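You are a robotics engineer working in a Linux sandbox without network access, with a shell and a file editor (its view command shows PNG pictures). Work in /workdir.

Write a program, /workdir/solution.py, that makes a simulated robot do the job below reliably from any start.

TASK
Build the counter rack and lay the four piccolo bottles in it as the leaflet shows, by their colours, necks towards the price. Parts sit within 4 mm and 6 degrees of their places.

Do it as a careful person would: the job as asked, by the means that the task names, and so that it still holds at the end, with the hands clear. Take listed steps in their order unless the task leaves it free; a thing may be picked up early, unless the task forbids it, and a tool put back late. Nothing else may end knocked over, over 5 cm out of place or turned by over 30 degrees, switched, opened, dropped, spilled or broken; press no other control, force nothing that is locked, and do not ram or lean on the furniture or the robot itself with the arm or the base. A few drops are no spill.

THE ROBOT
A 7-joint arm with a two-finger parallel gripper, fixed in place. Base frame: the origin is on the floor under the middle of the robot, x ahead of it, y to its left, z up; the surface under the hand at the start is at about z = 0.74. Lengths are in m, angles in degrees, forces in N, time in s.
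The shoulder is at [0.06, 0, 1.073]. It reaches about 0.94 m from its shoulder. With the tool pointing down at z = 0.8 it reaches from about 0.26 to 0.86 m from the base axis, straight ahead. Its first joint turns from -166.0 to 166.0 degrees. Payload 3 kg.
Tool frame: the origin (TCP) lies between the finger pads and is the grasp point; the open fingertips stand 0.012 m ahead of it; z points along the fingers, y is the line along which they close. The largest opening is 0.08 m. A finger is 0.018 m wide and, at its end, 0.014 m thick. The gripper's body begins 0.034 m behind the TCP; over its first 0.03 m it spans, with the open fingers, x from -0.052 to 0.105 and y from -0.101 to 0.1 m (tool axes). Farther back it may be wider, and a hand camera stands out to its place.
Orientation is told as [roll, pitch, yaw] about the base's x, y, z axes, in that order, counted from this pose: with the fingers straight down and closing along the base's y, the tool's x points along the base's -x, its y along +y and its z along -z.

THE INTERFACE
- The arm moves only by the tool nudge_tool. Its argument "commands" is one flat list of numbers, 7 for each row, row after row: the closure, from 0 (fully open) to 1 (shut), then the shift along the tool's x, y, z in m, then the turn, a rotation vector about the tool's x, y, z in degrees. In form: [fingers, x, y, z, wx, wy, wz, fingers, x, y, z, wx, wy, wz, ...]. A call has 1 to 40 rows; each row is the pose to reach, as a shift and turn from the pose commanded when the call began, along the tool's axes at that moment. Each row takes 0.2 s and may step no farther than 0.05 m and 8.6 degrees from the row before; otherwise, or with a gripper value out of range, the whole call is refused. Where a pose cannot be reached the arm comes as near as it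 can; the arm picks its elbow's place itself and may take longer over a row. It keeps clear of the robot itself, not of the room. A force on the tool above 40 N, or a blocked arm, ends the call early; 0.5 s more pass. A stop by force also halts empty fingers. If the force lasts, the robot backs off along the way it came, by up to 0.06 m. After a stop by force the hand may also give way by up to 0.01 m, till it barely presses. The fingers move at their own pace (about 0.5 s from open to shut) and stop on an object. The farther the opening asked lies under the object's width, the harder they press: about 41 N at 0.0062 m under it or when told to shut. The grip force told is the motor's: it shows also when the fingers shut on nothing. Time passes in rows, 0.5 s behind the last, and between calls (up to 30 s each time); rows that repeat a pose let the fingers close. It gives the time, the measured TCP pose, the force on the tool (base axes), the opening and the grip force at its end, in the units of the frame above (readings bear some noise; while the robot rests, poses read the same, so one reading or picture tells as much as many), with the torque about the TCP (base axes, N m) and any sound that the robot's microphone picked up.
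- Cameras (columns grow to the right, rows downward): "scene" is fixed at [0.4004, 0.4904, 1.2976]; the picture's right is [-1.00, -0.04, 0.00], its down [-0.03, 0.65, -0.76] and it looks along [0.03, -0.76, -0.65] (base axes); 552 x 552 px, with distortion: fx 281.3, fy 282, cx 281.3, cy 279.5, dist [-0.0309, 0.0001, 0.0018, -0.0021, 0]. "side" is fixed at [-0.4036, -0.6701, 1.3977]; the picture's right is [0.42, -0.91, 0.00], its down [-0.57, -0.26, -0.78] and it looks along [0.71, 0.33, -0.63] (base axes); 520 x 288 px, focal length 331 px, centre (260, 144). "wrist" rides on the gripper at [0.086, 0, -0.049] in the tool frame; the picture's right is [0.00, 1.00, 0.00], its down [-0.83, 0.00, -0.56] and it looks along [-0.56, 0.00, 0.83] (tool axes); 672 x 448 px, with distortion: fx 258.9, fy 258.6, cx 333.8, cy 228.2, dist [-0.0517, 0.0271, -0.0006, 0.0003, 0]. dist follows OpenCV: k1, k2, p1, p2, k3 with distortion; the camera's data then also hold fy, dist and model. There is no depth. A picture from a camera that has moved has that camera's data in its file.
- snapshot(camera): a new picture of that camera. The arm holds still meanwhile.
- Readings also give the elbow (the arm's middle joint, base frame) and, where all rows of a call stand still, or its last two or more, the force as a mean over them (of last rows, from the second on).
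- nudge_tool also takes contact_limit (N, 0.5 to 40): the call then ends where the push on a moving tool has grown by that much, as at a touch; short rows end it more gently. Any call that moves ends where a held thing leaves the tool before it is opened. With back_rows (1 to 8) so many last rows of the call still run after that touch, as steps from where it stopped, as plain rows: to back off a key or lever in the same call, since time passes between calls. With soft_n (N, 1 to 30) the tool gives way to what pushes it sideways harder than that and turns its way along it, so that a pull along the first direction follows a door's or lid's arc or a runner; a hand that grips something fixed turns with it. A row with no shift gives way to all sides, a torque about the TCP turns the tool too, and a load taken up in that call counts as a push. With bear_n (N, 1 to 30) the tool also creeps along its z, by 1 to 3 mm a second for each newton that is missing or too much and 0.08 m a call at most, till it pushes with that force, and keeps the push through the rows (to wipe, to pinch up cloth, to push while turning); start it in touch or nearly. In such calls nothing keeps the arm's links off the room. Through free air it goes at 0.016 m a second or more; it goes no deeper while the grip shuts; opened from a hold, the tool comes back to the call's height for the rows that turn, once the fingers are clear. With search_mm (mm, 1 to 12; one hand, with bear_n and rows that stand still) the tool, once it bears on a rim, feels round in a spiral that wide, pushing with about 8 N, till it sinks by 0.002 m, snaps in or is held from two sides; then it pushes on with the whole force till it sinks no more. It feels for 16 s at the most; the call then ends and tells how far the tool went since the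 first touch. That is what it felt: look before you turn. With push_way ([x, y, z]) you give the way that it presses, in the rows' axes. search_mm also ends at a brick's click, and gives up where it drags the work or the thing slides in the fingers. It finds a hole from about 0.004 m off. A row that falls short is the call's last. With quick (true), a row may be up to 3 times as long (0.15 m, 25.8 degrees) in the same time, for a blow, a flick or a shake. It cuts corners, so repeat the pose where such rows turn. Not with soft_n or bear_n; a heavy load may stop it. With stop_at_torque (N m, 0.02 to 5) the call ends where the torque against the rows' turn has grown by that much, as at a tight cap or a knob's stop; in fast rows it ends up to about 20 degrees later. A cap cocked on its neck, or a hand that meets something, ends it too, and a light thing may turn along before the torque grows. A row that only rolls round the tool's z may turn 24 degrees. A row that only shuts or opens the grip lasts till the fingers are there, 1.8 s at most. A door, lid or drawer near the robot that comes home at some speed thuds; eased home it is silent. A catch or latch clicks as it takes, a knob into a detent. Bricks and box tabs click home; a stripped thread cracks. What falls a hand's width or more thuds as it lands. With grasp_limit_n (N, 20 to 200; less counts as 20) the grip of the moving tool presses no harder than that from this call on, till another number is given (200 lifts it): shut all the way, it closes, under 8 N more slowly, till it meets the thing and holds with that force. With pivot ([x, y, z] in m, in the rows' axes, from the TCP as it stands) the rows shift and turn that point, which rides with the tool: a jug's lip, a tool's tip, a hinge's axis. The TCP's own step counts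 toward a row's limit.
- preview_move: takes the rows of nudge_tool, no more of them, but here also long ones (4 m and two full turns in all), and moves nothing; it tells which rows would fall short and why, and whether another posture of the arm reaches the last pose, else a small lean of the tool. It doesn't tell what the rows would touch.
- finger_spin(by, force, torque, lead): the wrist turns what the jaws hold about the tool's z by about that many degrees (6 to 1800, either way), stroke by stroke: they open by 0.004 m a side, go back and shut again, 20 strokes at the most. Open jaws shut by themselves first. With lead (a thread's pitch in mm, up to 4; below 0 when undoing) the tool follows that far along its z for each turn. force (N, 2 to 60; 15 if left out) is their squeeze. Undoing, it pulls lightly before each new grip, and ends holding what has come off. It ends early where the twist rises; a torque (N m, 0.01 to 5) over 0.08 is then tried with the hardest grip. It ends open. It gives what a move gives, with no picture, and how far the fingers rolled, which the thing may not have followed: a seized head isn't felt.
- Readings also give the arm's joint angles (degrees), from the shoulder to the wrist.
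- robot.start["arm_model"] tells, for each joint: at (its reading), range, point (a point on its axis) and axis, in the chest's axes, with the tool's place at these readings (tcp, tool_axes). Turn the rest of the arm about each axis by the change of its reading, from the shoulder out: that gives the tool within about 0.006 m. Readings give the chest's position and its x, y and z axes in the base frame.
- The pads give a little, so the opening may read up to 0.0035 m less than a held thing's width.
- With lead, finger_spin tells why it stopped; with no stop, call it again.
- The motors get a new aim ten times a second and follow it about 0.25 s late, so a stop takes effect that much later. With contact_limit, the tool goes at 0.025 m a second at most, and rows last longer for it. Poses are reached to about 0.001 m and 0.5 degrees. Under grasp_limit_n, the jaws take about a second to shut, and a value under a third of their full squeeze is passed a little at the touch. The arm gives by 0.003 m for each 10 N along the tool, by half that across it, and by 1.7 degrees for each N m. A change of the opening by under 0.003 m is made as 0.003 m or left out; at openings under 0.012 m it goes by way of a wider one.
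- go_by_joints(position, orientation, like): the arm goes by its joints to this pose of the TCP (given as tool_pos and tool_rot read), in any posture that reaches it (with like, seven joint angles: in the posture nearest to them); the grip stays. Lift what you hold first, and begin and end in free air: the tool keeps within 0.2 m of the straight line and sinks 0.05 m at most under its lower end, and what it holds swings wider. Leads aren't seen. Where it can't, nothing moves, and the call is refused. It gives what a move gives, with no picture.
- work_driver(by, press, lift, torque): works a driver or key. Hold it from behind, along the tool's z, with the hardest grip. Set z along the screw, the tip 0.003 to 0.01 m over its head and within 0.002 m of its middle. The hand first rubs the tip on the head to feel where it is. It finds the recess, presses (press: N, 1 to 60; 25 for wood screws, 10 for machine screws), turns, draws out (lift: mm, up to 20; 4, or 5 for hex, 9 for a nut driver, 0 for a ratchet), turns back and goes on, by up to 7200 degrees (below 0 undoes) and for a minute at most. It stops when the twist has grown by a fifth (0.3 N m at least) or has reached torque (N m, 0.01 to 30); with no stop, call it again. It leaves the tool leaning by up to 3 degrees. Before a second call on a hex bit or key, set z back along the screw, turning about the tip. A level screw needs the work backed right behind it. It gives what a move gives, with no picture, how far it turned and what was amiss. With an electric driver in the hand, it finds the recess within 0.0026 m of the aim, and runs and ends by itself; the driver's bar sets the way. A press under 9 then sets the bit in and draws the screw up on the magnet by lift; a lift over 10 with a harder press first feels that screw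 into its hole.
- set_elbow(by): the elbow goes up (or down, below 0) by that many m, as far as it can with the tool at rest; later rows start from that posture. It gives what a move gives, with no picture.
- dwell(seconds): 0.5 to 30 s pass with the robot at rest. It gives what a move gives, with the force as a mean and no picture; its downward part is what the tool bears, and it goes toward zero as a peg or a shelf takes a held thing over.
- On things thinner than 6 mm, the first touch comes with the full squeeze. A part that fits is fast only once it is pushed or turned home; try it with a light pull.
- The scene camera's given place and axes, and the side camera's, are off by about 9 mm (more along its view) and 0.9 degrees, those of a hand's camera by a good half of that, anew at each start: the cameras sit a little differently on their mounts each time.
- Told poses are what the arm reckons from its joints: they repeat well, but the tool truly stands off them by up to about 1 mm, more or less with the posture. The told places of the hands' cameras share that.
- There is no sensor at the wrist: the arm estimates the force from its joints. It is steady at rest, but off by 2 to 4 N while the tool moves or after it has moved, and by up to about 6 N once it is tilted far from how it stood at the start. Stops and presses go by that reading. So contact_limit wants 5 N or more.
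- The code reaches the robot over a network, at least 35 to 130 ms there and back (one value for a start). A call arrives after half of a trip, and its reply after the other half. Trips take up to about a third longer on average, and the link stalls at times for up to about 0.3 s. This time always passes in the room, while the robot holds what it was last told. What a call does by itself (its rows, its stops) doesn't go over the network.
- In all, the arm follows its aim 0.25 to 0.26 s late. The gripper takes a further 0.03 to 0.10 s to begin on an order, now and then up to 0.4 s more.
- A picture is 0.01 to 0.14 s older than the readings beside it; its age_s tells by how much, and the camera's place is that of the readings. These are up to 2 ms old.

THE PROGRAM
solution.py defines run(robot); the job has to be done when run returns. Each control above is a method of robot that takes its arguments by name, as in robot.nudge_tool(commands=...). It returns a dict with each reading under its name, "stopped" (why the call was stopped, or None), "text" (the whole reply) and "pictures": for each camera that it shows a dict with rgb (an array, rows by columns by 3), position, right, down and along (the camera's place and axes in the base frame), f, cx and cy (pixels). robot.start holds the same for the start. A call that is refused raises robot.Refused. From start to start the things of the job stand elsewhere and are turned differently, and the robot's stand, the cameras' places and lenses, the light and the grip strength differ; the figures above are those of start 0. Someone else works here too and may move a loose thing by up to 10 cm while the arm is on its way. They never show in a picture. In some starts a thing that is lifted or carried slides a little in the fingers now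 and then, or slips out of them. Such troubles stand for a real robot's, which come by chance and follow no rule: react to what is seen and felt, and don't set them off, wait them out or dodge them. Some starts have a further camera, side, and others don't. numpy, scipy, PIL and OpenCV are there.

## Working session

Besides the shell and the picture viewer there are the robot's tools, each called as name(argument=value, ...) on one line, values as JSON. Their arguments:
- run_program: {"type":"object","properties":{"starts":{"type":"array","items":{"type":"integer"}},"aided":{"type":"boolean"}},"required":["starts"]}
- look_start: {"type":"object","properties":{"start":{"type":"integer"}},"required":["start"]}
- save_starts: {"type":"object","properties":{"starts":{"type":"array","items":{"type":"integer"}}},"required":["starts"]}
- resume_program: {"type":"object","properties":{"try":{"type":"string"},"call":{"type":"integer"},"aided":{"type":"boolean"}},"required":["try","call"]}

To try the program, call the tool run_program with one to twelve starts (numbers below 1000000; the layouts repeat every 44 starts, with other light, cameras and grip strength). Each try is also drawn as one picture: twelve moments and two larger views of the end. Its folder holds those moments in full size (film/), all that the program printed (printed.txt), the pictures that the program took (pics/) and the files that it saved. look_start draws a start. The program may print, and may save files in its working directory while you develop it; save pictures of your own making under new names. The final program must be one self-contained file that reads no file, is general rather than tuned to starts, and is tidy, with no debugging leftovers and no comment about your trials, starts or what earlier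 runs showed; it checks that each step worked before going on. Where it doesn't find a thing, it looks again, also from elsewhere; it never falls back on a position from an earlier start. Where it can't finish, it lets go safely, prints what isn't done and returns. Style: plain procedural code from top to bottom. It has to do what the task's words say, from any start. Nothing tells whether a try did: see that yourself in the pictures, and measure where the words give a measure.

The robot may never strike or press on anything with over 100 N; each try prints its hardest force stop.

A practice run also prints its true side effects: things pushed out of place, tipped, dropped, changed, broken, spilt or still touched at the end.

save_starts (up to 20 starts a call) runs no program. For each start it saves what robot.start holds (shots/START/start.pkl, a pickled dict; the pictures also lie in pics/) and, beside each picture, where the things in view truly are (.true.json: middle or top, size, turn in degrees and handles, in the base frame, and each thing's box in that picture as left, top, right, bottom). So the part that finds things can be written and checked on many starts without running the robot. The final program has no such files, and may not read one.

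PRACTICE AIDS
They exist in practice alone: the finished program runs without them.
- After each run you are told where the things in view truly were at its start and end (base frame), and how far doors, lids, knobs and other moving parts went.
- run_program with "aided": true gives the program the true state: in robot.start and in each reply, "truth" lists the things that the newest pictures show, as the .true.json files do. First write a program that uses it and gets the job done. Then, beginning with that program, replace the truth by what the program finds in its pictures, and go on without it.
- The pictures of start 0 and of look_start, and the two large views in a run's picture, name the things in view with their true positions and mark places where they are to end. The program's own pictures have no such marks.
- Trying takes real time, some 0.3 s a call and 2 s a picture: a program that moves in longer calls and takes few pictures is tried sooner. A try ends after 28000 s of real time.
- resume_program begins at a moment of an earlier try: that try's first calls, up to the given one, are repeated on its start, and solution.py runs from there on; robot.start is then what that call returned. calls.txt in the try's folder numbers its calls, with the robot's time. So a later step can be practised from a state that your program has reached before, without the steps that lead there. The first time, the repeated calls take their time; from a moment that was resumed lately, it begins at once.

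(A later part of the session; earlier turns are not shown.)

```bash
cd /workdir && ls src tmp && wc -l src/* && cat src/a_models.py src/b_vision.py
```

```text
src:
a_models.py
b_vision.py
b_vz_hunt.py
c_motion.py
d_world.py
e_plan.py
f_work.py

tmp:
a.png
b.png
ba.npy
ba.py
cand_2629.pk
cand_2630.pk
cfg.py
collect.py
ctx.sh
devhook.py
dg.sh
drop.py
ed.py
ev.py
fake.py
geo.py
h.py
leafs.py
m0.png
m1.py
m12.png
m18.png
m2.py
m3.py
m6.png
mkrestore.py
mont.py
mount0.npy
mount1.npy
mount2.npy
mount3.npy
mount4.npy
mount5.npy
mount6.npy
mount7.npy
mount8.npy
o1
o2
posttest.py
qs.py
rest_data.py
restore.py
rolltest.py
show.py
sm.sh
sub.py
t1.py
t10.py
t11.py
t12.py
t13.py
t14.py
t15.py
t16.py
t17.py
t2.py
t3.py
t4.py
t5.py
t6.py
t7.py
t8.py
t9.py
tile.py
  146 src/a_models.py
  183 src/b_vision.py
   66 src/b_vz_hunt.py
  151 src/c_motion.py
  297 src/d_world.py
  161 src/e_plan.py
  248 src/f_work.py
 1252 total
"""Builds the counter rack and lays the four piccolo bottles in it, as the leaflet shows.

Every part has a small solid model.  The hand camera is calibrated on the plinth, and the models are fitted to the
edges in its pictures: before each grasp, while a part is held, and after it is let go.
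Lengths are in m and angles in degrees; a pose is a 4 x 4 matrix in the base frame.
"""
from itertools import islice, product
from types import SimpleNamespace

import cv2
import numpy as np
from scipy.optimize import least_squares
from scipy.spatial import KDTree
from scipy.spatial.transform import Rotation

TABLE = 0.74
UP = np.array([0.0, 0.0, 1.0])
FINGERS_DOWN = np.diag([-1.0, 1.0, -1.0, 1.0])


# ---------------------------------------------------------------- poses

def make_pose(position=(0, 0, 0), roll=0.0, pitch=0.0, yaw=0.0):
    pose = np.eye(4)
    pose[:3, :3] = Rotation.from_euler("xyz", [roll, pitch, yaw], degrees=True).as_matrix()
    pose[:3, 3] = position
    return pose


def shifted(pose, shift):
    return make_pose(shift) @ pose


def stepped(pose, step):
    """The pose after a small shift and turn (rotation vector) along its own axes."""
    change = make_pose(step[:3])
    change[:3, :3] = Rotation.from_rotvec(step[3:], degrees=True).as_matrix()
    return pose @ change


def step_between(start, end):
    change = np.linalg.inv(start) @ end
    return np.r_[change[:3, 3], Rotation.from_matrix(change[:3, :3]).as_rotvec(degrees=True)]


def apply(pose, points):
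    return np.asarray(points) @ pose[:3, :3].T + pose[:3, 3]


def unit(vectors):
    return vectors / np.maximum(np.linalg.norm(vectors, axis=-1, keepdims=True), 1e-12)


def heading(vector):
    return np.degrees(np.arctan2(vector[1], vector[0]))


def level(angle):
    return np.array([np.cos(np.radians(angle)), np.sin(np.radians(angle)), 0.0 * angle])


def wrap(angle):
    return (angle + 180) % 360 - 180


def angle_between(a, b):
    return np.degrees(np.arccos(np.clip(unit(a) @ unit(b), -1, 1)))


# ---------------------------------------------------------------- models of the parts (drawn in mm)

def loft(loops, marked=(), blank=()):
    """The solid through a row of polygons: its faces, and points on its edges with the normals on either side.

    Loops in `marked` are borders between colours; the bands after the loops in `blank` show no clear outline.
    """
    loops = np.array(loops, float) / 1000
    ahead = np.roll(loops, -1, 1)
    faces = np.stack([loops[:-1], ahead[:-1], ahead[1:], loops[1:]], 2)
    normals = unit(np.cross(faces[:, :, 2] - faces[:, :, 0], faces[:, :, 3] - faces[:, :, 1]))
    edges = []
    for i, k in np.ndindex(normals.shape[:2]):
        sides = [(loops[i, k], loops[i + 1, k], normals[i, k - 1], False, i not in blank)]
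        if i > 0:
            sides.append((loops[i, k], ahead[i, k], normals[i - 1, k], i in marked, True))
        for a, b, other, border, clear in sides:
            length = np.linalg.norm(b - a)
            count = max(1, round(length / 0.003))
            crease = border or other @ normals[i, k] < 0.85
            for j in range(count if length > 1e-5 else 0):
                edges.append(np.r_[a + (b - a) * (j + 0.5) / count, (b - a) / count, normals[i, k], other, crease, clear])
    return faces.reshape(-1, 4, 3), np.array(edges)


def turned(profile, at=(0, 0, 0), **marks):
    """A solid of revolution about z, from (height, radius) pairs."""
    angles = np.arange(28) * 2 * np.pi / 28
    return loft([np.c_[r * np.cos(angles), r * np.sin(angles), np.full(28, z)] + at for z, r in profile], **marks)


def bar(profile, width, at=(0, 0, 0)):
    """A solid along x that stands on z = 0, from (x, height) pairs."""
    profile = [(profile[0][0], 0), *profile, (profile[-1][0], 0)]
    half = width / 2
    return loft([np.add([(x, -half, 0), (x, half, 0), (x, half, z), (x, -half, z)], at) for x, z in profile])


def cradle(profile, at=(0, 0, 0)):
    """A rail with two notches and an eye at each end."""
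    eye = [(0, 10), (0, 13), (22, 13), (22, 7.5), (19.8, 5.3), (2.2, 5.3), (0, 7.5), (0, 10)]
    body = bar([(-x, z) for x, z in profile[::-1]] + profile, 18, at)
    return [body] + [turned(eye, np.add(at, (x, 0, 0))) for x in (-100, 100)]


def moved(solid, pose):
    faces, edges = solid
    return apply(pose, faces), np.c_[apply(pose, edges[:, :3]), edges[:, 3:12] @ np.kron(np.eye(3), pose[:3, :3].T), edges[:, 12:]]


def model(*solids, colour=None, probes=()):
    """A part made of solids, which shows its colour at the probe points."""
    faces, edges = (np.concatenate(part) for part in zip(*solids))
    return SimpleNamespace(solid=(faces, edges), faces=faces, points=edges[:, :3], spans=edges[:, 3:6], left=edges[:, 6:9], right=edges[:, 9:12],
                           crease=edges[:, 12] > 0, clear=edges[:, 13] > 0, colour=colour, probes=np.array(probes) / 1000)


DARK, GREEN, PINK = 8, 9, 10
LOW_RAIL = [(12, 26), (34.5, 12), (45.5, 12), (68, 26), (72, 26), (81, 21), (91, 21)]
TALL_RAIL = [(23.5, 38), (35, 26), (45, 26), (56.5, 38), (60.5, 38), (80, 21), (91, 21)]
BOTTLE = turned([(-98, 0), (-98, 23), (-95, 26), (-77, 26), (-20, 26), (-3, 26), (10, 23.5), (26, 17.5), (39, 13),
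                 (78, 13), (80, 14.5), (94, 14.5), (98, 11.5), (98, 0)], marked=[7], blank=[3])
BOTTLE_PROBES = [(0, 0, z) for z in (-94, -90, -86, -10, 5, 20, 45, 70, 86, 92)]
POST = turned([(-43, 0), (-43, 3.2), (-40.5, 4.8), (-30, 4.8), (-30, 8.5), (-28.5, 10), (28.5, 10), (30, 8.5), (30, 4.8),
               (40.5, 4.8), (43, 3.2), (43, 0)])
PLINTH = [bar([(-122, 16), (122, 16)], 154), *cradle(LOW_RAIL, (0, 57, 16)), *cradle(TALL_RAIL, (0, -57, 16))]
MODELS = {
    "rack": model(*PLINTH),
    "post": model(POST, colour=DARK, probes=[(0, 0, z) for z in (-24, -12, 0, 12, 24)]),
    "low rail": model(*cradle(LOW_RAIL)),
    "tall rail": model(*cradle(TALL_RAIL)),
    "green bottle": model(BOTTLE, colour=GREEN, probes=BOTTLE_PROBES),
    "pink bottle": model(BOTTLE, colour=PINK, probes=BOTTLE_PROBES),
}
HOLDER = turned([(12, 14), (28, 14), (28, 6)])[1][:, :3]
FINGER = model(loft([[(-x, y0, z), (x, y0, z), (x, y1, z), (-x, y1, z)] for z, x, y0, y1 in
                     [(-50, 0, 10, 38), (-50, 13, 10, 38), (-30, 13, 10, 36), (-10, 11, -1, 17), (13, 10, -1, 14), (13, 0, -1, 14)]]))


# ---------------------------------------------------------------- pictures

def told_pose(picture):
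    pose = make_pose(picture["position"])
    pose[:3, :3] = Rotation.from_matrix(np.array([picture["right"], picture["down"], picture["along"]]).T).as_matrix()
    return pose


def make_view(picture, hand, opening):
    """A picture of the hand camera, with the pose of the hand and the outline of its fingers."""
    rgb = np.asarray(picture["rgb"], np.float32)
    light = cv2.GaussianBlur((rgb * np.float32(225 / max(np.percentile(rgb[..., 0], 92), 90))) ** 2, (0, 0), 0.6) + 700
    finger = FINGER.faces + [0, opening / 2, 0]
    return SimpleNamespace(told=hand @ state.lens, hand=hand, light=light, maps=None,
                           fingers=apply(hand, np.concatenate([finger, finger * [-1, -1, 1]])),
                           focal=np.array([picture["f"], picture.get("fy", picture["f"])]),
                           centre=np.array([picture["cx"], picture["cy"]]),
                           dist=np.array(picture.get("dist", np.zeros(5)), float))


def camera(view):
    return stepped(view.told, state.mount)


def project(view, points, pose=None):
    local = apply(np.linalg.inv(camera(view) if pose is None else pose), points)
    x, y = (np.clip(local[..., i] / np.maximum(local[..., 2], 1e-4), -2, 2) for i in (0, 1))
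    k1, k2, p1, p2, k3 = view.dist
    r2 = x * x + y * y
    scale = 1 + r2 * (k1 + r2 * (k2 + r2 * k3))
    bent = [x * scale + 2 * p1 * x * y + p2 * (r2 + 2 * x * x), y * scale + 2 * p2 * x * y + p1 * (r2 + 2 * y * y)]
    return np.stack(bent, -1) * view.focal + view.centre


def on_plane(view, pixels, height):
    """Where the lines of sight through the pixels meet a level plane."""
    flat = cv2.undistortPoints(((pixels - view.centre) / view.focal).reshape(-1, 1, 2), np.eye(3), view.dist)[:, 0]
    pose = camera(view)
    rays = np.c_[flat, np.ones(len(flat))] @ pose[:3, :3].T
    return pose[:3, 3] + rays * ((height - pose[2, 3]) / np.minimum(rays[:, 2], -1e-3))[:, None]


def in_picture(view, pixels):
    rows, columns = view.light.shape[:2]
    return np.all((pixels > 4) & (pixels < [columns - 5, rows - 16]), -1)


def sample(image, pixels):
    flat = pixels.reshape(-1, 2).astype(np.float32)
    padded = np.resize(flat, (len(flat) // 1024 + 1, 1024, 2))
    values = cv2.remap(image, padded, None, cv2.INTER_LINEAR, borderMode=cv2.BORDER_REPLICATE)
    return values.reshape(-1, *image.shape[2:])[:len(flat)].reshape(pixels.shape[:-1] + image.shape[2:])


def hidden(eye, points, faces):
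    """Which of the points lie behind one of the faces."""
    corners = faces - eye
    normals = np.cross(corners[:, 2] - corners[:, 0], corners[:, 3] - corners[:, 1])
    offsets = np.sum(normals * corners[:, 0], 1)
    corners, normals, offsets = corners[offsets < 0], normals[offsets < 0], offsets[offsets < 0]
    rays = unit(points - eye)
    covered = np.ones((len(points), len(corners)), bool)
    for k in range(4):
        covered &= rays @ np.cross(corners[:, k], corners[:, k - 1]).T >= -1e-12
    ray, face = np.nonzero(covered)
    depth = offsets[face] / np.minimum(np.sum(rays[ray] * normals[face], 1), -1e-15)
    return np.isin(np.arange(len(points)), ray[depth < np.linalg.norm(points - eye, axis=1)[ray] - 0.002])


def faces_of(things):
    return [apply(thing.pose, MODELS[thing.kind].faces) for thing in things]


def facing(shape, eye, chosen=slice(None)):
    """Which edge points of a shape lie on its outline or on a crease, as seen from a point in its own frame."""
    sight = eye - shape.points[chosen]
    left, right = np.sum(shape.left[chosen] * sight, 1) > 0, np.sum(shape.right[chosen] * sight, 1) > 0
    return shape.clear[chosen] & ((left != right) | (left & right & shape.crease[chosen]))


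def outline(view, kind, pose, screens):
    """The edge points of a part that show in the picture, in its own frame, with their image normals and weights."""
    shape = MODELS[kind]
    eye = camera(view)[:3, 3]
    shown = np.flatnonzero(facing(shape, apply(np.linalg.inv(pose), eye)))
    points = apply(pose, shape.points[shown])
    pixels = project(view, points)
    spans = project(view, apply(pose, shape.points[shown] + shape.spans[shown])) - pixels
    keep = in_picture(view, pixels)
    keep[keep] = ~hidden(eye, points[keep], np.concatenate([apply(pose, shape.faces), view.fingers, *screens]))
    weights = np.minimum(np.linalg.norm(spans[keep], axis=1) / 4, 1.5)
    return shape.points[shown[keep]], unit(spans[keep]) @ [[0, 1], [-1, 0]], weights


def edge_strength(view, pixels, normals, offsets):
    """How clear an edge crosses each normal at each offset, from 0 to 1."""
    along = normals @ [[0, 1], [-1, 0]]
    line = pixels[:, None] + offsets[:, None] * normals[:, None]
    strip = np.stack([sample(view.light, line + side * along[:, None]) for side in (-1.0, 0.0, 1.0)])
    middle = strip.mean(0)
    slope = np.gradient(middle, offsets, axis=1)
    across = np.linalg.norm(slope / middle, axis=-1) / 2
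    lengthwise = np.linalg.norm((strip[2] - strip[0]) / middle, axis=-1) / 4
    return np.linalg.norm(slope, axis=-1), across / (across + 0.03 + 1.5 * lengthwise)


def measure_edges(view, kind, frame, within, screens, reach):
    """For a part that lies `within` a frame: its outline, how that moves with the frame, and the edges found near it."""
    points, normals, weights = outline(view, kind, frame @ within, screens)
    pixels = project(view, apply(frame @ within, points))
    motion = [np.sum((project(view, apply(stepped(frame, nudge) @ within, points)) - pixels) * normals, 1) / nudge.sum()
              for nudge in np.diag([1e-4] * 3 + [0.05] * 3)]
    offsets = np.arange(-reach, reach + 0.1, 0.5)
    slope, strength = edge_strength(view, pixels, normals, offsets)
    before, middle, after = slope[:, :-2], slope[:, 1:-1], slope[:, 2:]
    places = offsets[1:-1] + 0.25 * (before - after) / np.minimum(before - 2 * middle + after, -1e-9)
    peaks = np.where((middle > before) & (middle >= after), strength[:, 1:-1], 0)
    return points, pixels, normals, weights, np.array(motion).T, places, peaks


def fit(views, kind, pose, doubt, screens=(), axes=np.eye(4), search=True):
    """Fits a part to the edges near a pose.  `doubt` is that pose's spread along and about the given axes.

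    The result has the better pose, the share of the outline that the pictures bear out, and the matched edges.
    """
    start = frame = shifted(axes, pose[:3, 3] - axes[:3, 3])
    within, doubt = np.linalg.inv(start) @ pose, np.asarray(doubt, float)
    for reach, widths in [(16, (2.0, 1.4)), (8, (1.4, 1.0)), (4, (1.0, 0.7)), (4, (0.7, 0.6))][0 if search else 1:]:
        edges = [measure_edges(view, kind, frame, within, screens, reach) for view in views]
        points, pixels, normals, weights, motion, places, peaks = map(np.concatenate, zip(*edges))
        if weights.sum() < 8:
            return SimpleNamespace(kind=kind, pose=pose, support=0.0, extent=0.0, stray=False)
        taken, step = step_between(start, frame), np.zeros(6)
        if search and reach > 4:
            trials = TRIALS * doubt * reach / 16
            blur = np.exp(-0.5 * (np.arange(-6, 7) * 0.5 / (reach / 12)) ** 2)
            padded = np.pad(peaks, ((0, 0), (7, 7)))
            spread = np.max([b * padded[:, i:i + peaks.shape[1] + 2] for i, b in enumerate(blur)], 0)
            cells = np.clip(np.rint((trials @ motion.T + reach) * 2).astype(int), 0, spread.shape[1] - 1)
            merit = spread[np.arange(len(points)), cells] ** 2 @ weights / weights.sum()
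            step = trials[np.argmax(merit - 0.003 * np.sum(((taken + trials) / doubt) ** 2, 1))]
        for width in np.repeat(widths, 3):
            misses = places - (motion @ step)[:, None]
            best = np.arange(len(points)), np.argmax(peaks ** 2 * np.exp(-0.5 * (misses / (1.5 * width)) ** 2), 1)
            trust = weights * peaks[best] ** 2 / (1 + (misses[best] / width) ** 2) ** 2
            normal = motion.T * trust @ motion + np.diag(doubt ** -2.0)
            step = step + np.linalg.solve(normal, motion.T @ (trust * misses[best]) - (taken + step) / doubt ** 2)
        frame = stepped(frame, step)
    agreed = np.clip(peaks[best] / 0.55, 0, 1) ** 2 * np.exp(-0.5 * ((places[best] - motion @ step) / 0.8) ** 2)
    ways = weights[:, None] * (normals @ level(np.arange(0, 180, 15))[:2]) ** 4
    support = np.mean([agreed @ weights / weights.sum(), np.min(agreed @ ways / (ways.sum(0) + 1e-9))])
    return SimpleNamespace(kind=kind, pose=frame @ within, support=support, extent=weights.sum(), stray=False,
                           matches=(points, pixels + normals * places[best][:, None], normals, trust))


def best_fit(views, kind, poses, doubt, screens=(), axes=np.eye(4)):
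    fits = [fit(views, kind, poses[0], doubt, screens, axes, search=False)]
    return max(fits + [fit(views, kind, pose, doubt, screens, axes) for pose in poses], key=lambda found: found.support)


TRIALS = np.r_[np.zeros((1, 6)), np.random.default_rng(0).normal(size=(1500, 6))]
state = SimpleNamespace(mount=np.zeros(6))


def calibrate(views, fits):
    """Finds how the camera sits on its mount from fits of the plinth in several views; returns the plinth's pose."""
    guess = make_pose([*fits[0].pose[:2, 3], TABLE], yaw=heading(fits[0].pose[:, 0]))
    doubt = np.array([0.02, 0.02, 0.001, 0.15, 0.15, 5, 0.008, 0.008, 0.012, 1, 1, 1])

    def misses(scaled):
        values = scaled * doubt
        rows = [scaled]
        for view, found in zip(views, fits):
            points, pixels, normals, trust = found.matches
            seen = project(view, apply(stepped(guess, values[:6]), points), stepped(view.told, values[6:]))
            rows.append(np.sum((seen - pixels) * normals, 1) * np.sqrt(trust / 4))
        return np.concatenate(rows)

    values = least_squares(misses, np.zeros(12)).x * doubt
    state.mount = values[6:]
    return stepped(guess, values[:6])
```

```bash
cd /workdir && cat src/b_vz_hunt.py src/c_motion.py src/d_world.py
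```

```text
# ---------------------------------------------------------------- searching a picture for parts

CELL = 0.0025
TILE = 64


def feature_maps(view):
    """For each pixel: how well an edge fits each of eight directions, then how dark, green and pink it is."""
    tone = np.log(view.light) / 2
    across, down = (cv2.Sobel(tone, cv2.CV_32F, *order, scale=1 / 8) for order in ((1, 0), (0, 1)))
    total = np.sum(across ** 2 + down ** 2, -1) + 1e-9
    strength = np.sqrt(total) / (np.sqrt(total) + 0.05)
    maps = []
    for x, y, _ in map(level, np.arange(8) * 22.5):
        share = np.sum((across * np.float32(x) + down * np.float32(y)) ** 2, -1) / total
        maps.append(cv2.GaussianBlur(cv2.dilate(share ** 5 * strength, np.ones((3, 3))), (0, 0), 1.0))
    maps = list(maps - 0.5 * np.mean(maps, 0))
    red, tint = np.sqrt(view.light[..., 0]), tone @ np.float32([1, -2, 1])
    tint -= np.percentile(tint[red >= np.percentile(red, 75)], 35)
    colours = [(120 - red) / 40, (-0.04 - tint) / 0.12, np.minimum((tint - 0.15) / 0.12, (red - 70) / 40)]
    return np.stack(maps + [cv2.morphologyEx(np.clip(c, 0, 1), cv2.MORPH_CLOSE, np.ones((7, 7))) for c in colours])


def read_maps(view, points):
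    if view.maps is None:
        view.maps = feature_maps(view)
    pixels = project(view, points)
    columns, rows = np.moveaxis(np.rint(pixels).astype(int) * in_picture(view, pixels)[..., None], -1, 0)
    return view.maps[:, rows, columns] * in_picture(view, pixels)


def matches(view, kind, rest, yaws, middle):
    """Slides a part, lying as in `rest`, over a square of the table; returns (score, pose) where it matches best."""
    shape, margin = MODELS[kind], 72
    height = apply(rest, shape.points)[:, 2].mean()
    cells = (np.arange(TILE + 2 * margin) - margin - TILE // 2) * CELL
    ground = np.stack(np.broadcast_arrays(cells[:, None] + middle[0], cells + middle[1], height), -1)
    windows = np.lib.stride_tricks.sliding_window_view(read_maps(view, ground), (TILE, TILE), (1, 2))
    bare = np.flatnonzero(~hidden(rest[:3, 3] + UP, apply(rest, shape.points), apply(rest, shape.faces)))

    def mean_at(channels, pixels):
        offsets = np.rint((on_plane(view, pixels, height)[:, :2] - middle[:2]) / CELL).astype(int) + margin
        return windows[(channels, *np.clip(offsets, 0, 2 * margin).T)].mean(0)

    poses, scores = [make_pose([*middle[:2], 0], yaw=yaw) @ rest for yaw in yaws], []
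    for pose in poses:
        shown = bare[facing(shape, apply(np.linalg.inv(pose), view.told[:3, 3]))[bare]]
        pixels, ends = project(view, apply(pose, [shape.points[shown], shape.points[shown] + shape.spans[shown]]))
        channels = np.rint(heading((ends - pixels).T) / 22.5 + 4).astype(int) % 8
        lengths = np.linalg.norm(ends - pixels, axis=1)
        shares = np.cumsum(lengths / np.sqrt(np.bincount(channels, lengths)[channels] + 1))
        chosen = np.searchsorted(shares, np.linspace(0, shares[-1], 120))
        score = mean_at(channels[chosen], pixels[chosen])
        scores.append(score * mean_at(shape.colour, project(view, apply(pose, shape.probes))) if shape.colour else score)
    best, turn = np.max(scores, 0), np.argmax(scores, 0)
    peaks = np.argwhere((best == cv2.dilate(best, np.ones((15, 15)))) & (best > 0.1))
    return [(best[i, j], shifted(poses[turn[i, j]], (cells[i + margin], cells[j + margin], 0))) for i, j in peaks]


def candidates(view, kind, rest, yaws):
    """The likeliest places of a part in a picture taken from above."""
    focus = on_plane(view, view.centre[None] - [0, 40], TABLE)[0]
    tiles = [focus + (np.array([i, j, 0]) - 1.5) * TILE * CELL for i, j in np.ndindex(4, 4)]
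    return sorted((match for middle in tiles for match in matches(view, kind, rest, yaws, middle)), key=lambda m: -m[0])


# ---------------------------------------------------------------- moving the hand

SHOULDER = np.array([0.06, 0.0, 1.073])
OPEN = 0.08


def tool_pose(position, yaw, pitch=0.0, roll=0.0):
    return make_pose(position, roll, pitch, yaw) @ FINGERS_DOWN


def tool_angles(pose):
    return Rotation.from_matrix((pose @ FINGERS_DOWN)[:3, :3]).as_euler("xyz", degrees=True)


def backed(hand, distance):
    return hand @ make_pose(-UP * distance)


def azimuth(position):
    return heading(position - SHOULDER)


def note(reply):
    state.reading = reply
    state.hand = make_pose(reply["tool_pos"], *reply["tool_rot"]) @ FINGERS_DOWN
    return reply


def path_to(goal, stride):
    """Poses on the straight way to a goal, turning the way round that the wrist allows."""
    start, first, last = state.hand[:3, 3], tool_angles(state.hand), tool_angles(goal)
    wound = azimuth(start) - state.reading["joint angles"][6]
    first[2] = wound + wrap(first[2] - wound)
    last[2] = first[2] + wrap(last[2] - first[2])
    twist = last[2] - azimuth(goal[:3, 3]) - 47
    if abs(twist) > 187:
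        last[2] -= 360 * np.sign(twist)
    roll, pitch, yaw = abs(last - first)
    count = int(max(np.linalg.norm(goal[:3, 3] - start) / stride, np.hypot(roll + yaw, pitch) / 7.5)) + 1
    return [make_pose(start + (goal[:3, 3] - start) * share, *(first + (last - first) * share)) @ FINGERS_DOWN
            for share in np.arange(1, count + 1) / count]


def rows_for(poses):
    rows, turn = [], np.zeros(3)
    for pose in poses:
        step = step_between(state.hand, pose)
        turn = min(step[3:], step[3:] - 360 * unit(step[3:]), key=lambda way: np.linalg.norm(way - turn))
        rows += [1 - state.opening / OPEN, *step[:3], *turn]
    return [float(value) for value in rows]


def is_at(goal, distance, angle):
    miss = step_between(state.hand, goal)
    return np.linalg.norm(miss[:3]) < distance and np.linalg.norm(miss[3:]) < angle


def move(goal, stride=0.04, exact=False, **limits):
    """Moves the hand straight to a pose and tells whether it got there."""
    misses = 0
    while misses < 3:
        poses = path_to(goal, stride)[:21]
        if note(state.robot.nudge_tool(commands=rows_for(poses + poses[-1:]), **limits))["stopped"]:
            return False
        if is_at(goal, *((0.0005, 0.25) if exact else (0.005, 1.5))):
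            return True
        misses += len(poses) < 21 or not is_at(poses[-1], 0.02, 5)
    return is_at(goal, 0.002, 1)


def rise_to(height):
    return state.hand[2, 3] > height - 0.005 or move(shifted(state.hand, UP * (height - state.hand[2, 3])))


def mend_posture():
    """Brings the elbow back over the shoulder when the arm has wound itself up; with a load, only near a joint's limit."""
    first, second, third = np.abs(state.reading["joint angles"][:3])
    if max(first, third) < 155 and second < 92 if state.held else third < 55:
        return
    bearing = float(azimuth(state.hand[:3, 3]))
    rest = tool_pose(0.55 * level(bearing) + 1.15 * UP, bearing)
    rise_to(1.1)
    if np.hypot(*state.hand[:2, 3]) > 0.6:
        move(shifted(state.hand, rest[:3, 3] - state.hand[:3, 3]))
    try:
        note(state.robot.go_by_joints(position=rest[:3, 3].tolist(), orientation=[0, 0, bearing], like=[bearing, 0, 0, 100, 0, 80, 0]))
    except state.robot.Refused:
        note(state.robot.set_elbow(by=0.2))


def set_fingers(opening):
    state.opening = opening
    return note(state.robot.nudge_tool(commands=rows_for([state.hand] * 3)))["grip_width"]


def look():
    picture = state.robot.snapshot(camera="wrist")["pictures"]["wrist"]
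    return make_view(picture, state.hand, state.reading["grip_width"])


def viewpoint(target, distance, yaw, pitch):
    """The pose of the hand from which the camera sees a point a little above the middle of its picture."""
    pose = tool_pose((0, 0, 0), yaw, pitch)
    return shifted(pose, target - apply(pose @ state.lens, distance * unit(np.array([0, -0.2, 1]))))


def stretch(hand):
    """How far the wrist stands from the shoulder with the hand in a pose."""
    x, y, z = apply(np.linalg.inv(hand), SHOULDER)
    return np.hypot(np.hypot(x, y) - 0.088, z + 0.207)


def hand_corners(opening):
    tips = [(x, y, 0.012) for x in (-0.009, 0.009) for y in (-opening / 2 - 0.014, opening / 2 + 0.014)]
    return np.array(tips + [(x, y, -0.034) for x in (-0.052, 0.105) for y in (-0.101, 0.101)])


def clearance(hand, opening, points):
    """How far the fingers and the gripper's body stay from the points, on their way in along the tool's z."""
    x, y, z = apply(np.linalg.inv(hand), points).T
    fingers = np.max([abs(x) - 0.011, z - 0.012, abs(y) - opening / 2 - 0.015 - np.maximum(-0.008 - z, 0)], 0)
    body = np.max([abs(x - 0.0265) - 0.0785, z + 0.034, abs(y) - 0.101], 0)
    return np.minimum(fingers, body).min(initial=1.0)


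def points_of(things):
    return np.concatenate([np.zeros((0, 3))] + [apply(thing.pose, MODELS[thing.kind].points) for thing in things])


def travel(goal, lowest=0.0, **arrival):
    """Goes to a pose over everything that stands near the way, and tells whether it got there."""
    mend_posture()
    start, end = state.hand[:3, 3], goal[:3, 3]
    stops = [start, end]
    if abs(azimuth(end) - azimuth(start)) > 70:
        stops.insert(1, 0.5 * level((azimuth(end) + azimuth(start)) / 2))
    way = np.concatenate([np.linspace(a, b, 12) for a, b in zip(stops, stops[1:])])
    points = points_of(state.loose + ([state.rack] if state.rack else []))
    near = np.linalg.norm(points[:, None, :2] - way[:, :2], axis=2).min(1) < 0.17
    load = np.r_[hand_corners(OPEN), points_of([state.held] if state.held else [])]
    hanging = max(pose[2, 3] - apply(pose, load)[:, 2].min() for pose in path_to(goal, 1.0) + [state.hand])
    height = max(points[near, 2].max(initial=TABLE + 0.04) + hanging + (0.02 if state.held else 0.06), end[2], lowest)
    if not rise_to(height):
        return False
    if len(stops) > 2 and not move(tool_pose(stops[1] + UP * max(height, start[2]), heading(stops[1]))):
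        return False
    if end[2] < height - 0.005 and not move(shifted(goal, UP * (height - end[2]))):
        return False
    return move(goal, **arrival)


# ---------------------------------------------------------------- where things are

# The leaflet's steps in their order, in the plinth's frame: its price is on the side towards -y.
STEPS = [
    ("green bottle", make_pose((-0.04, 0.004, 0.056), roll=90)),
    ("pink bottle", make_pose((0.04, 0.004, 0.056), roll=90)),
    *[("post", make_pose((x, y, 0.067))) for y in (0.057, -0.057) for x in (-0.1, 0.1)],
    ("low rail", make_pose((0, 0.057, 0.096))),
    ("tall rail", make_pose((0, -0.057, 0.096))),
    ("pink bottle", make_pose((-0.04, 0.004, 0.136), roll=90)),
    ("green bottle", make_pose((0.04, 0.004, 0.136), roll=90)),
]
COVERED_BY = [(6, 7), (6, 7), (6,), (6,), (7,), (7,), (8, 9), (8, 9), (), ()]

# How a part may lie, as (height over the table, roll, turn after which it looks the same); first as it is laid out.
RESTS = {
    "bottle": [(0.031, 90, 360), (0.06, 90, 360), (0.14, 90, 360)],
    "post": [(0.06, 0, 5), (0.016, 90, 180), (0.04, 90, 180), (0.085, 90, 180)],
    "rail": [(0.006, 0, 180), (0.018, 92, 360), (0.037, 180, 180), (0.096, 0, 180)],
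}
CLEAR_MATCH = {"bottle": 0.46, "post": 0.57, "rail": 0.59, "rack": 0.55}
ROUGH = (0.006, 0.006, 0.006, 3, 3, 3)
FINE = (0.003, 0.003, 0.002, 1, 1, 2)


def family(kind):
    return kind.split()[-1]


def merit(found):
    """Above 0 where a fit is borne out as well as that of a part in plain view."""
    return found.support - CLEAR_MATCH[family(found.kind)]


def misfit(kind, pose, other):
    """The distance and the angle between two poses of a part, leaving out turns that do not change it."""
    angles = [angle_between(pose[:3, 2], other[:3, 2])]
    if kind == "post":
        angles = [min(angles[0], 180 - angles[0])]
    if family(kind) == "rail":
        angles.append(90 - abs(90 - angle_between(pose[:3, 0], other[:3, 0])))
    return np.linalg.norm(pose[:3, 3] - other[:3, 3]), max(angles)


def agrees(kind, pose, other, distance, angle):
    return np.all(np.less(misfit(kind, pose, other), (distance, angle)))


def rack_parts():
    """The parts that belong to the rack by now, its two fixed rails included."""
    fixed = [("low rail", make_pose((0, 0.057, 0.016))), ("tall rail", make_pose((0, -0.057, 0.016)))]
    return [SimpleNamespace(kind=kind, pose=state.rack.pose @ pose) for kind, pose in fixed + list(state.placed.values())]


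def update_rack_model():
    MODELS["rack"] = model(*PLINTH, *[moved(MODELS[kind].solid, pose) for kind, pose in state.placed.values()])


def screens_for(part=None):
    """The faces of everything known that may hide a part."""
    held = [SimpleNamespace(kind=state.held.kind, pose=state.hand @ state.held.pose)] if state.held else []
    return faces_of([thing for thing in [state.rack] + state.loose + held if thing and thing is not part])


def look_down_on(point, distance=0.42):
    """A picture from above; the hand stays within easy reach for it."""
    bearing = heading(point)
    target = level(bearing) * np.clip(np.hypot(*point[:2]), 0.4, 0.66) + UP * TABLE
    travel(viewpoint(target, distance, bearing, 20))
    return look()


def in_plain_view(view, part):
    """Whether most of a part lies inside the picture and is not hidden by the rack."""
    points = points_of([part])[::8]
    if in_picture(view, project(view, points)).mean() < 0.8:
        return False
    return part.kind == "rack" or hidden(camera(view)[:3, 3], points, *faces_of([state.rack])).mean() < 0.4


def colours_of(view, part):
    """How much of each colour the picture shows at a part's probe points."""
    return read_maps(view, apply(part.pose, MODELS[part.kind].probes)).mean(1)


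def shows_colour(view, part):
    return not MODELS[part.kind].colour or colours_of(view, part)[MODELS[part.kind].colour] > 0.55


def shows_other_colour(view, part):
    if family(part.kind) != "bottle":
        return False
    colours = colours_of(view, part)
    return colours[[GREEN, PINK]].max() > colours[MODELS[part.kind].colour] + 0.15


def sightings(view, kind, rest, count):
    """Fits of a part at its likeliest places in a picture."""
    height, roll, turn = rest
    found = []
    poses = (pose for _, pose in candidates(view, kind, make_pose(UP * (TABLE + height), roll), range(0, turn, 5)))
    for pose in islice((pose for pose in poses if in_plain_view(view, SimpleNamespace(kind=kind, pose=pose))), count):
        seen = fit([view], kind, pose, ROUGH)
        if seen.extent > 28 and in_plain_view(view, seen) and shows_colour(view, seen):
            found.append(seen)
    return found


def darkest_poses(place, views):
    """Poses of a post near a place, however it leans, in which it would cover dark pixels in all the pictures."""
    ends = np.array([[place, place]])
    for spread in 0.022, 0.009, 0.005, 0.003:
        ends = np.resize(ends, (len(TRIALS), 2, 3)) + spread * TRIALS.reshape(-1, 2, 3)
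        middles, axes = ends.mean(1), unit(ends[:, 1] - ends[:, 0])
        probes = middles[:, None] + axes[:, None] * np.linspace(-0.04, 0.04, 11)[:, None]
        darkness = np.min([read_maps(view, probes)[DARK] for view in views], 0).mean(1)
        ends = probes[np.argsort(-darkness)[:20]][:, [0, -1]]
    return [make_pose((a + b) / 2, 0, angle_between(UP, b - a), heading(b - a)) for a, b in ends[::4]]


def triangulate(found, view, views):
    """Fits a sighting to all pictures that show it, trying other depths and slopes; gives it if they bear it out."""
    eye, length = view.told[:3, 3], found.pose[:3, 0 if family(found.kind) == "rail" else 2]
    others = [other for other in views if np.linalg.norm(other.told[:3, 3] - eye) > 0.07 and in_plain_view(other, found)]
    others.sort(key=lambda other: abs(np.linalg.norm(other.told[:3, 3] - eye) - 0.25))
    if merit(found) < -0.2 or not others:
        return []
    sight, starts = unit(found.pose[:3, 3] - eye), []
    for depth, slope in product((0, -0.012, 0.012, -0.025, 0.025), (0, -10, 10, -20, 20)):
        starts.append(shifted(found.pose, sight * depth))
        starts[-1][:3, :3] = Rotation.from_rotvec(unit(np.cross(sight, length)) * slope, degrees=True).as_matrix() @ found.pose[:3, :3]
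    if found.kind == "post":
        starts = starts[:15] + darkest_poses(found.pose[:3, 3], [view] + others[:3])
    found = best_fit([view, others[0]], found.kind, starts, ROUGH)
    found = best_fit([view] + others[:2], found.kind, [found.pose], ROUGH)
    found.stray = True
    return [found] if merit(found) > -0.105 and points_of([found])[:, 2].min() > TABLE - 0.006 else []


def find_rack(bearings):
    """Looks for the rack in one direction after another, and tells whether it was found."""
    for bearing in bearings:
        view = look_down_on(0.56 * level(bearing))
        seen = sightings(view, "rack", (0, 0, 360), 4)
        seen += [fit([view], "rack", found.pose @ make_pose(yaw=180), ROUGH) for found in seen]
        if seen and max(map(merit, seen)) > -0.05:
            state.rack = max(seen, key=merit)
            return True
    return False


def fit_plinth(view, pose):
    """Fits the plinth in a picture of a camera that may still be a centimetre or two off its told place."""
    found = best_fit([view], "rack", [pose], FINE)
    starts = [shifted(pose, (x, y, 0)) for x, y in product((0, -0.014, 0.014), repeat=2)]
    return found if merit(found) > 0.05 else max(found, best_fit([view], "rack", starts, ROUGH), key=merit)


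def calibrate_on_rack():
    """Looks at the plinth from several sides to learn its place, which way it faces, and how the camera is mounted."""
    middle, views = state.rack.pose[:3, 3] + 0.03 * UP, []
    for aside, turn, pitch in (0.12, 0, 18), (-0.12, 0, 12), (0, -70, 5), (0, 110, 20):
        travel(viewpoint(middle + aside * level(azimuth(middle) + 90), 0.27, azimuth(middle) + turn, pitch))
        views.append(look())
    ways = [[fit_plinth(view, state.rack.pose @ make_pose(yaw=turn)) for view in views] for turn in (0, 180)]
    fits = max(ways, key=lambda way: sum(map(merit, way)))
    for _ in range(3):
        good = [(view, found) for view, found in zip(views, fits) if merit(found) > -0.1]
        if len(good) < 2:
            return False
        state.rack.pose = calibrate(*zip(*good))
        fits = [fit_plinth(view, state.rack.pose) for view in views]
    return len(good) == len(views) and np.mean(list(map(merit, fits))) > 0


def locate_rack(view):
    """The rack's pose as a close picture shows it, or None if it does not stand where it did."""
    found = best_fit([view], "rack", [state.rack.pose], (0.003, 0.003, 0.001, 0.3, 0.3, 1), screens_for(state.rack))
    if found.extent < 60:
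        return state.rack.pose
    if merit(found) < -0.2:
        return None
    state.rack.pose = make_pose([*found.pose[:2, 3], TABLE], yaw=heading(found.pose[:, 0]))
    return found.pose


def find_rack_again():
    bearing = heading(state.rack.pose[:3, 3])
    return find_rack([bearing + turn for turn in (0, 15, -15)])


def locate(view, part):
    """Fits a known part in a close picture; a bottle is also tried shifted, as its label can pass for its end."""
    shifts = (0, -0.018, 0.018) if family(part.kind) == "bottle" else (0,)
    starts = [part.pose @ make_pose(UP * shift) for shift in shifts]
    return best_fit([view], part.kind, starts, (0.005, 0.005, 0.003, 1.5, 1.5, 3), screens_for(part))


def forget(part):
    state.loose = [other for other in state.loose if other is not part]


def overlaps(a, b, share=0.5):
    gaps = np.linalg.norm(points_of([a])[::16, None] - points_of([b])[::16], axis=2)
    return np.mean(gaps.min(1) < 0.008) > share


def belief(found):
    doubts = sum(agrees(found.kind, found.pose, other.pose, 0.012, 8) for other in state.refuted)
    return merit(found) + 0.06 * (found.stray - doubts)


def settle(seen):
    """Takes the best sightings that leave each other room as the loose parts; returns the kinds still in doubt."""
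    state.loose, missing = [], [kind for number, (kind, _) in enumerate(STEPS) if number not in state.placed]
    for found in sorted(seen, key=belief, reverse=True):
        if found.kind in missing and belief(found) > -0.1 and not any(overlaps(found, other) for other in state.loose + rack_parts()):
            state.loose.append(found)
            missing.remove(found.kind)
    return set(missing + [found.kind for found in state.loose if belief(found) < 0])


def survey(first=None, aside=0):
    """Looks over the table, round a given point first, till every part that is still to be fitted has been found."""
    bearing = heading(state.rack.pose[:3, 3]) + aside
    spots = [] if first is None else [apply(make_pose(yaw=turn), first) for turn in (0, 14, -14)]
    spots += [reach * level(bearing + turn) for reach, turn in
              ((0.6, 28), (0.6, -28), (0.6, 0), (0.7, -20), (0.7, 20), (0.5, 50), (0.4, 0), (0.5, -50))]
    views, seen, known, searched = [], [], list(state.loose), set()
    for spot in spots:
        views.append(look_down_on(spot))
        for part in [part for part in known if in_plain_view(views[-1], part)]:
            known = [other for other in known if other is not part]
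            seen.append(best_fit(views[-1:], part.kind, [part.pose], FINE))
            seen[-1].stray = part.stray
        for stage, number in np.ndindex(5 if len(views) > 2 else 1, len(views)):
            for kind in settle(seen + known):
                if stage <= len(RESTS[family(kind)]) and (stage, number, kind) not in searched:
                    searched.add((stage, number, kind))
                    for found in sightings(views[number], kind, RESTS[family(kind)][max(stage - 1, 0)], 9 if kind == "post" else 6):
                        if stage == 0:
                            seen.append(found)
                        elif not any(overlaps(found, other) for other in state.loose if belief(other) > 0):
                            seen += triangulate(found, views[number], views)
        if not settle(seen + known) or len(views) > 4 and len(state.loose) + len(state.placed) == len(STEPS):
            return


def check_place(number, views):
    """Notes whether the part of a step sits in its place; one that lies beside its place is noted as loose."""
    kind, slot = STEPS[number]
    state.placed.pop(number, None)
    update_rack_model()
    state.loose = [part for part in state.loose if not agrees(kind, part.pose, state.rack.pose @ slot, 0.012, 10)]
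    beside = []
    for view in views:
        found = locate(view, SimpleNamespace(kind=kind, pose=state.rack.pose @ slot))
        if merit(found) < -0.15 or found.extent < 25 or shows_other_colour(view, found):
            continue
        state.loose.append(found)
        rack = locate_rack(view)
        forget(found)
        if rack is not None and agrees(kind, found.pose, rack @ slot, 0.003, 4):
            state.placed[number] = kind, np.linalg.inv(rack) @ found.pose
            update_rack_model()
            return True
        beside = [found]
    state.loose += beside
    return False


def next_steps():
    """The places that may be filled now: the first open one, or any open socket, the farthest first."""
    numbers = [number for number in range(len(STEPS)) if number not in state.placed]
    if not numbers or STEPS[numbers[0]][0] != "post":
        return numbers[:1]
    return sorted((number for number in numbers if STEPS[number][0] == "post"),
                  key=lambda number: -np.hypot(*(state.rack.pose @ STEPS[number][1])[:2, 3]))


def inspect_rack():
    """Looks at the rack from two sides and checks every part on it that the hand could still take off."""
    for _ in range(2):
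        middle, views = state.rack.pose[:3, 3] + 0.08 * UP, []
        for aside in 0.07, -0.07:
            travel(viewpoint(middle + aside * level(azimuth(middle) + 90), 0.24, azimuth(middle), 12))
            views.append(look())
        if any(locate_rack(view) is not None for view in views):
            uncovered = [number for number in state.placed if not set(COVERED_BY[number]) & set(state.placed)]
            for number in uncovered + next_steps():
                check_place(number, views)
            return True
        if not find_rack_again():
            break
    return False
```

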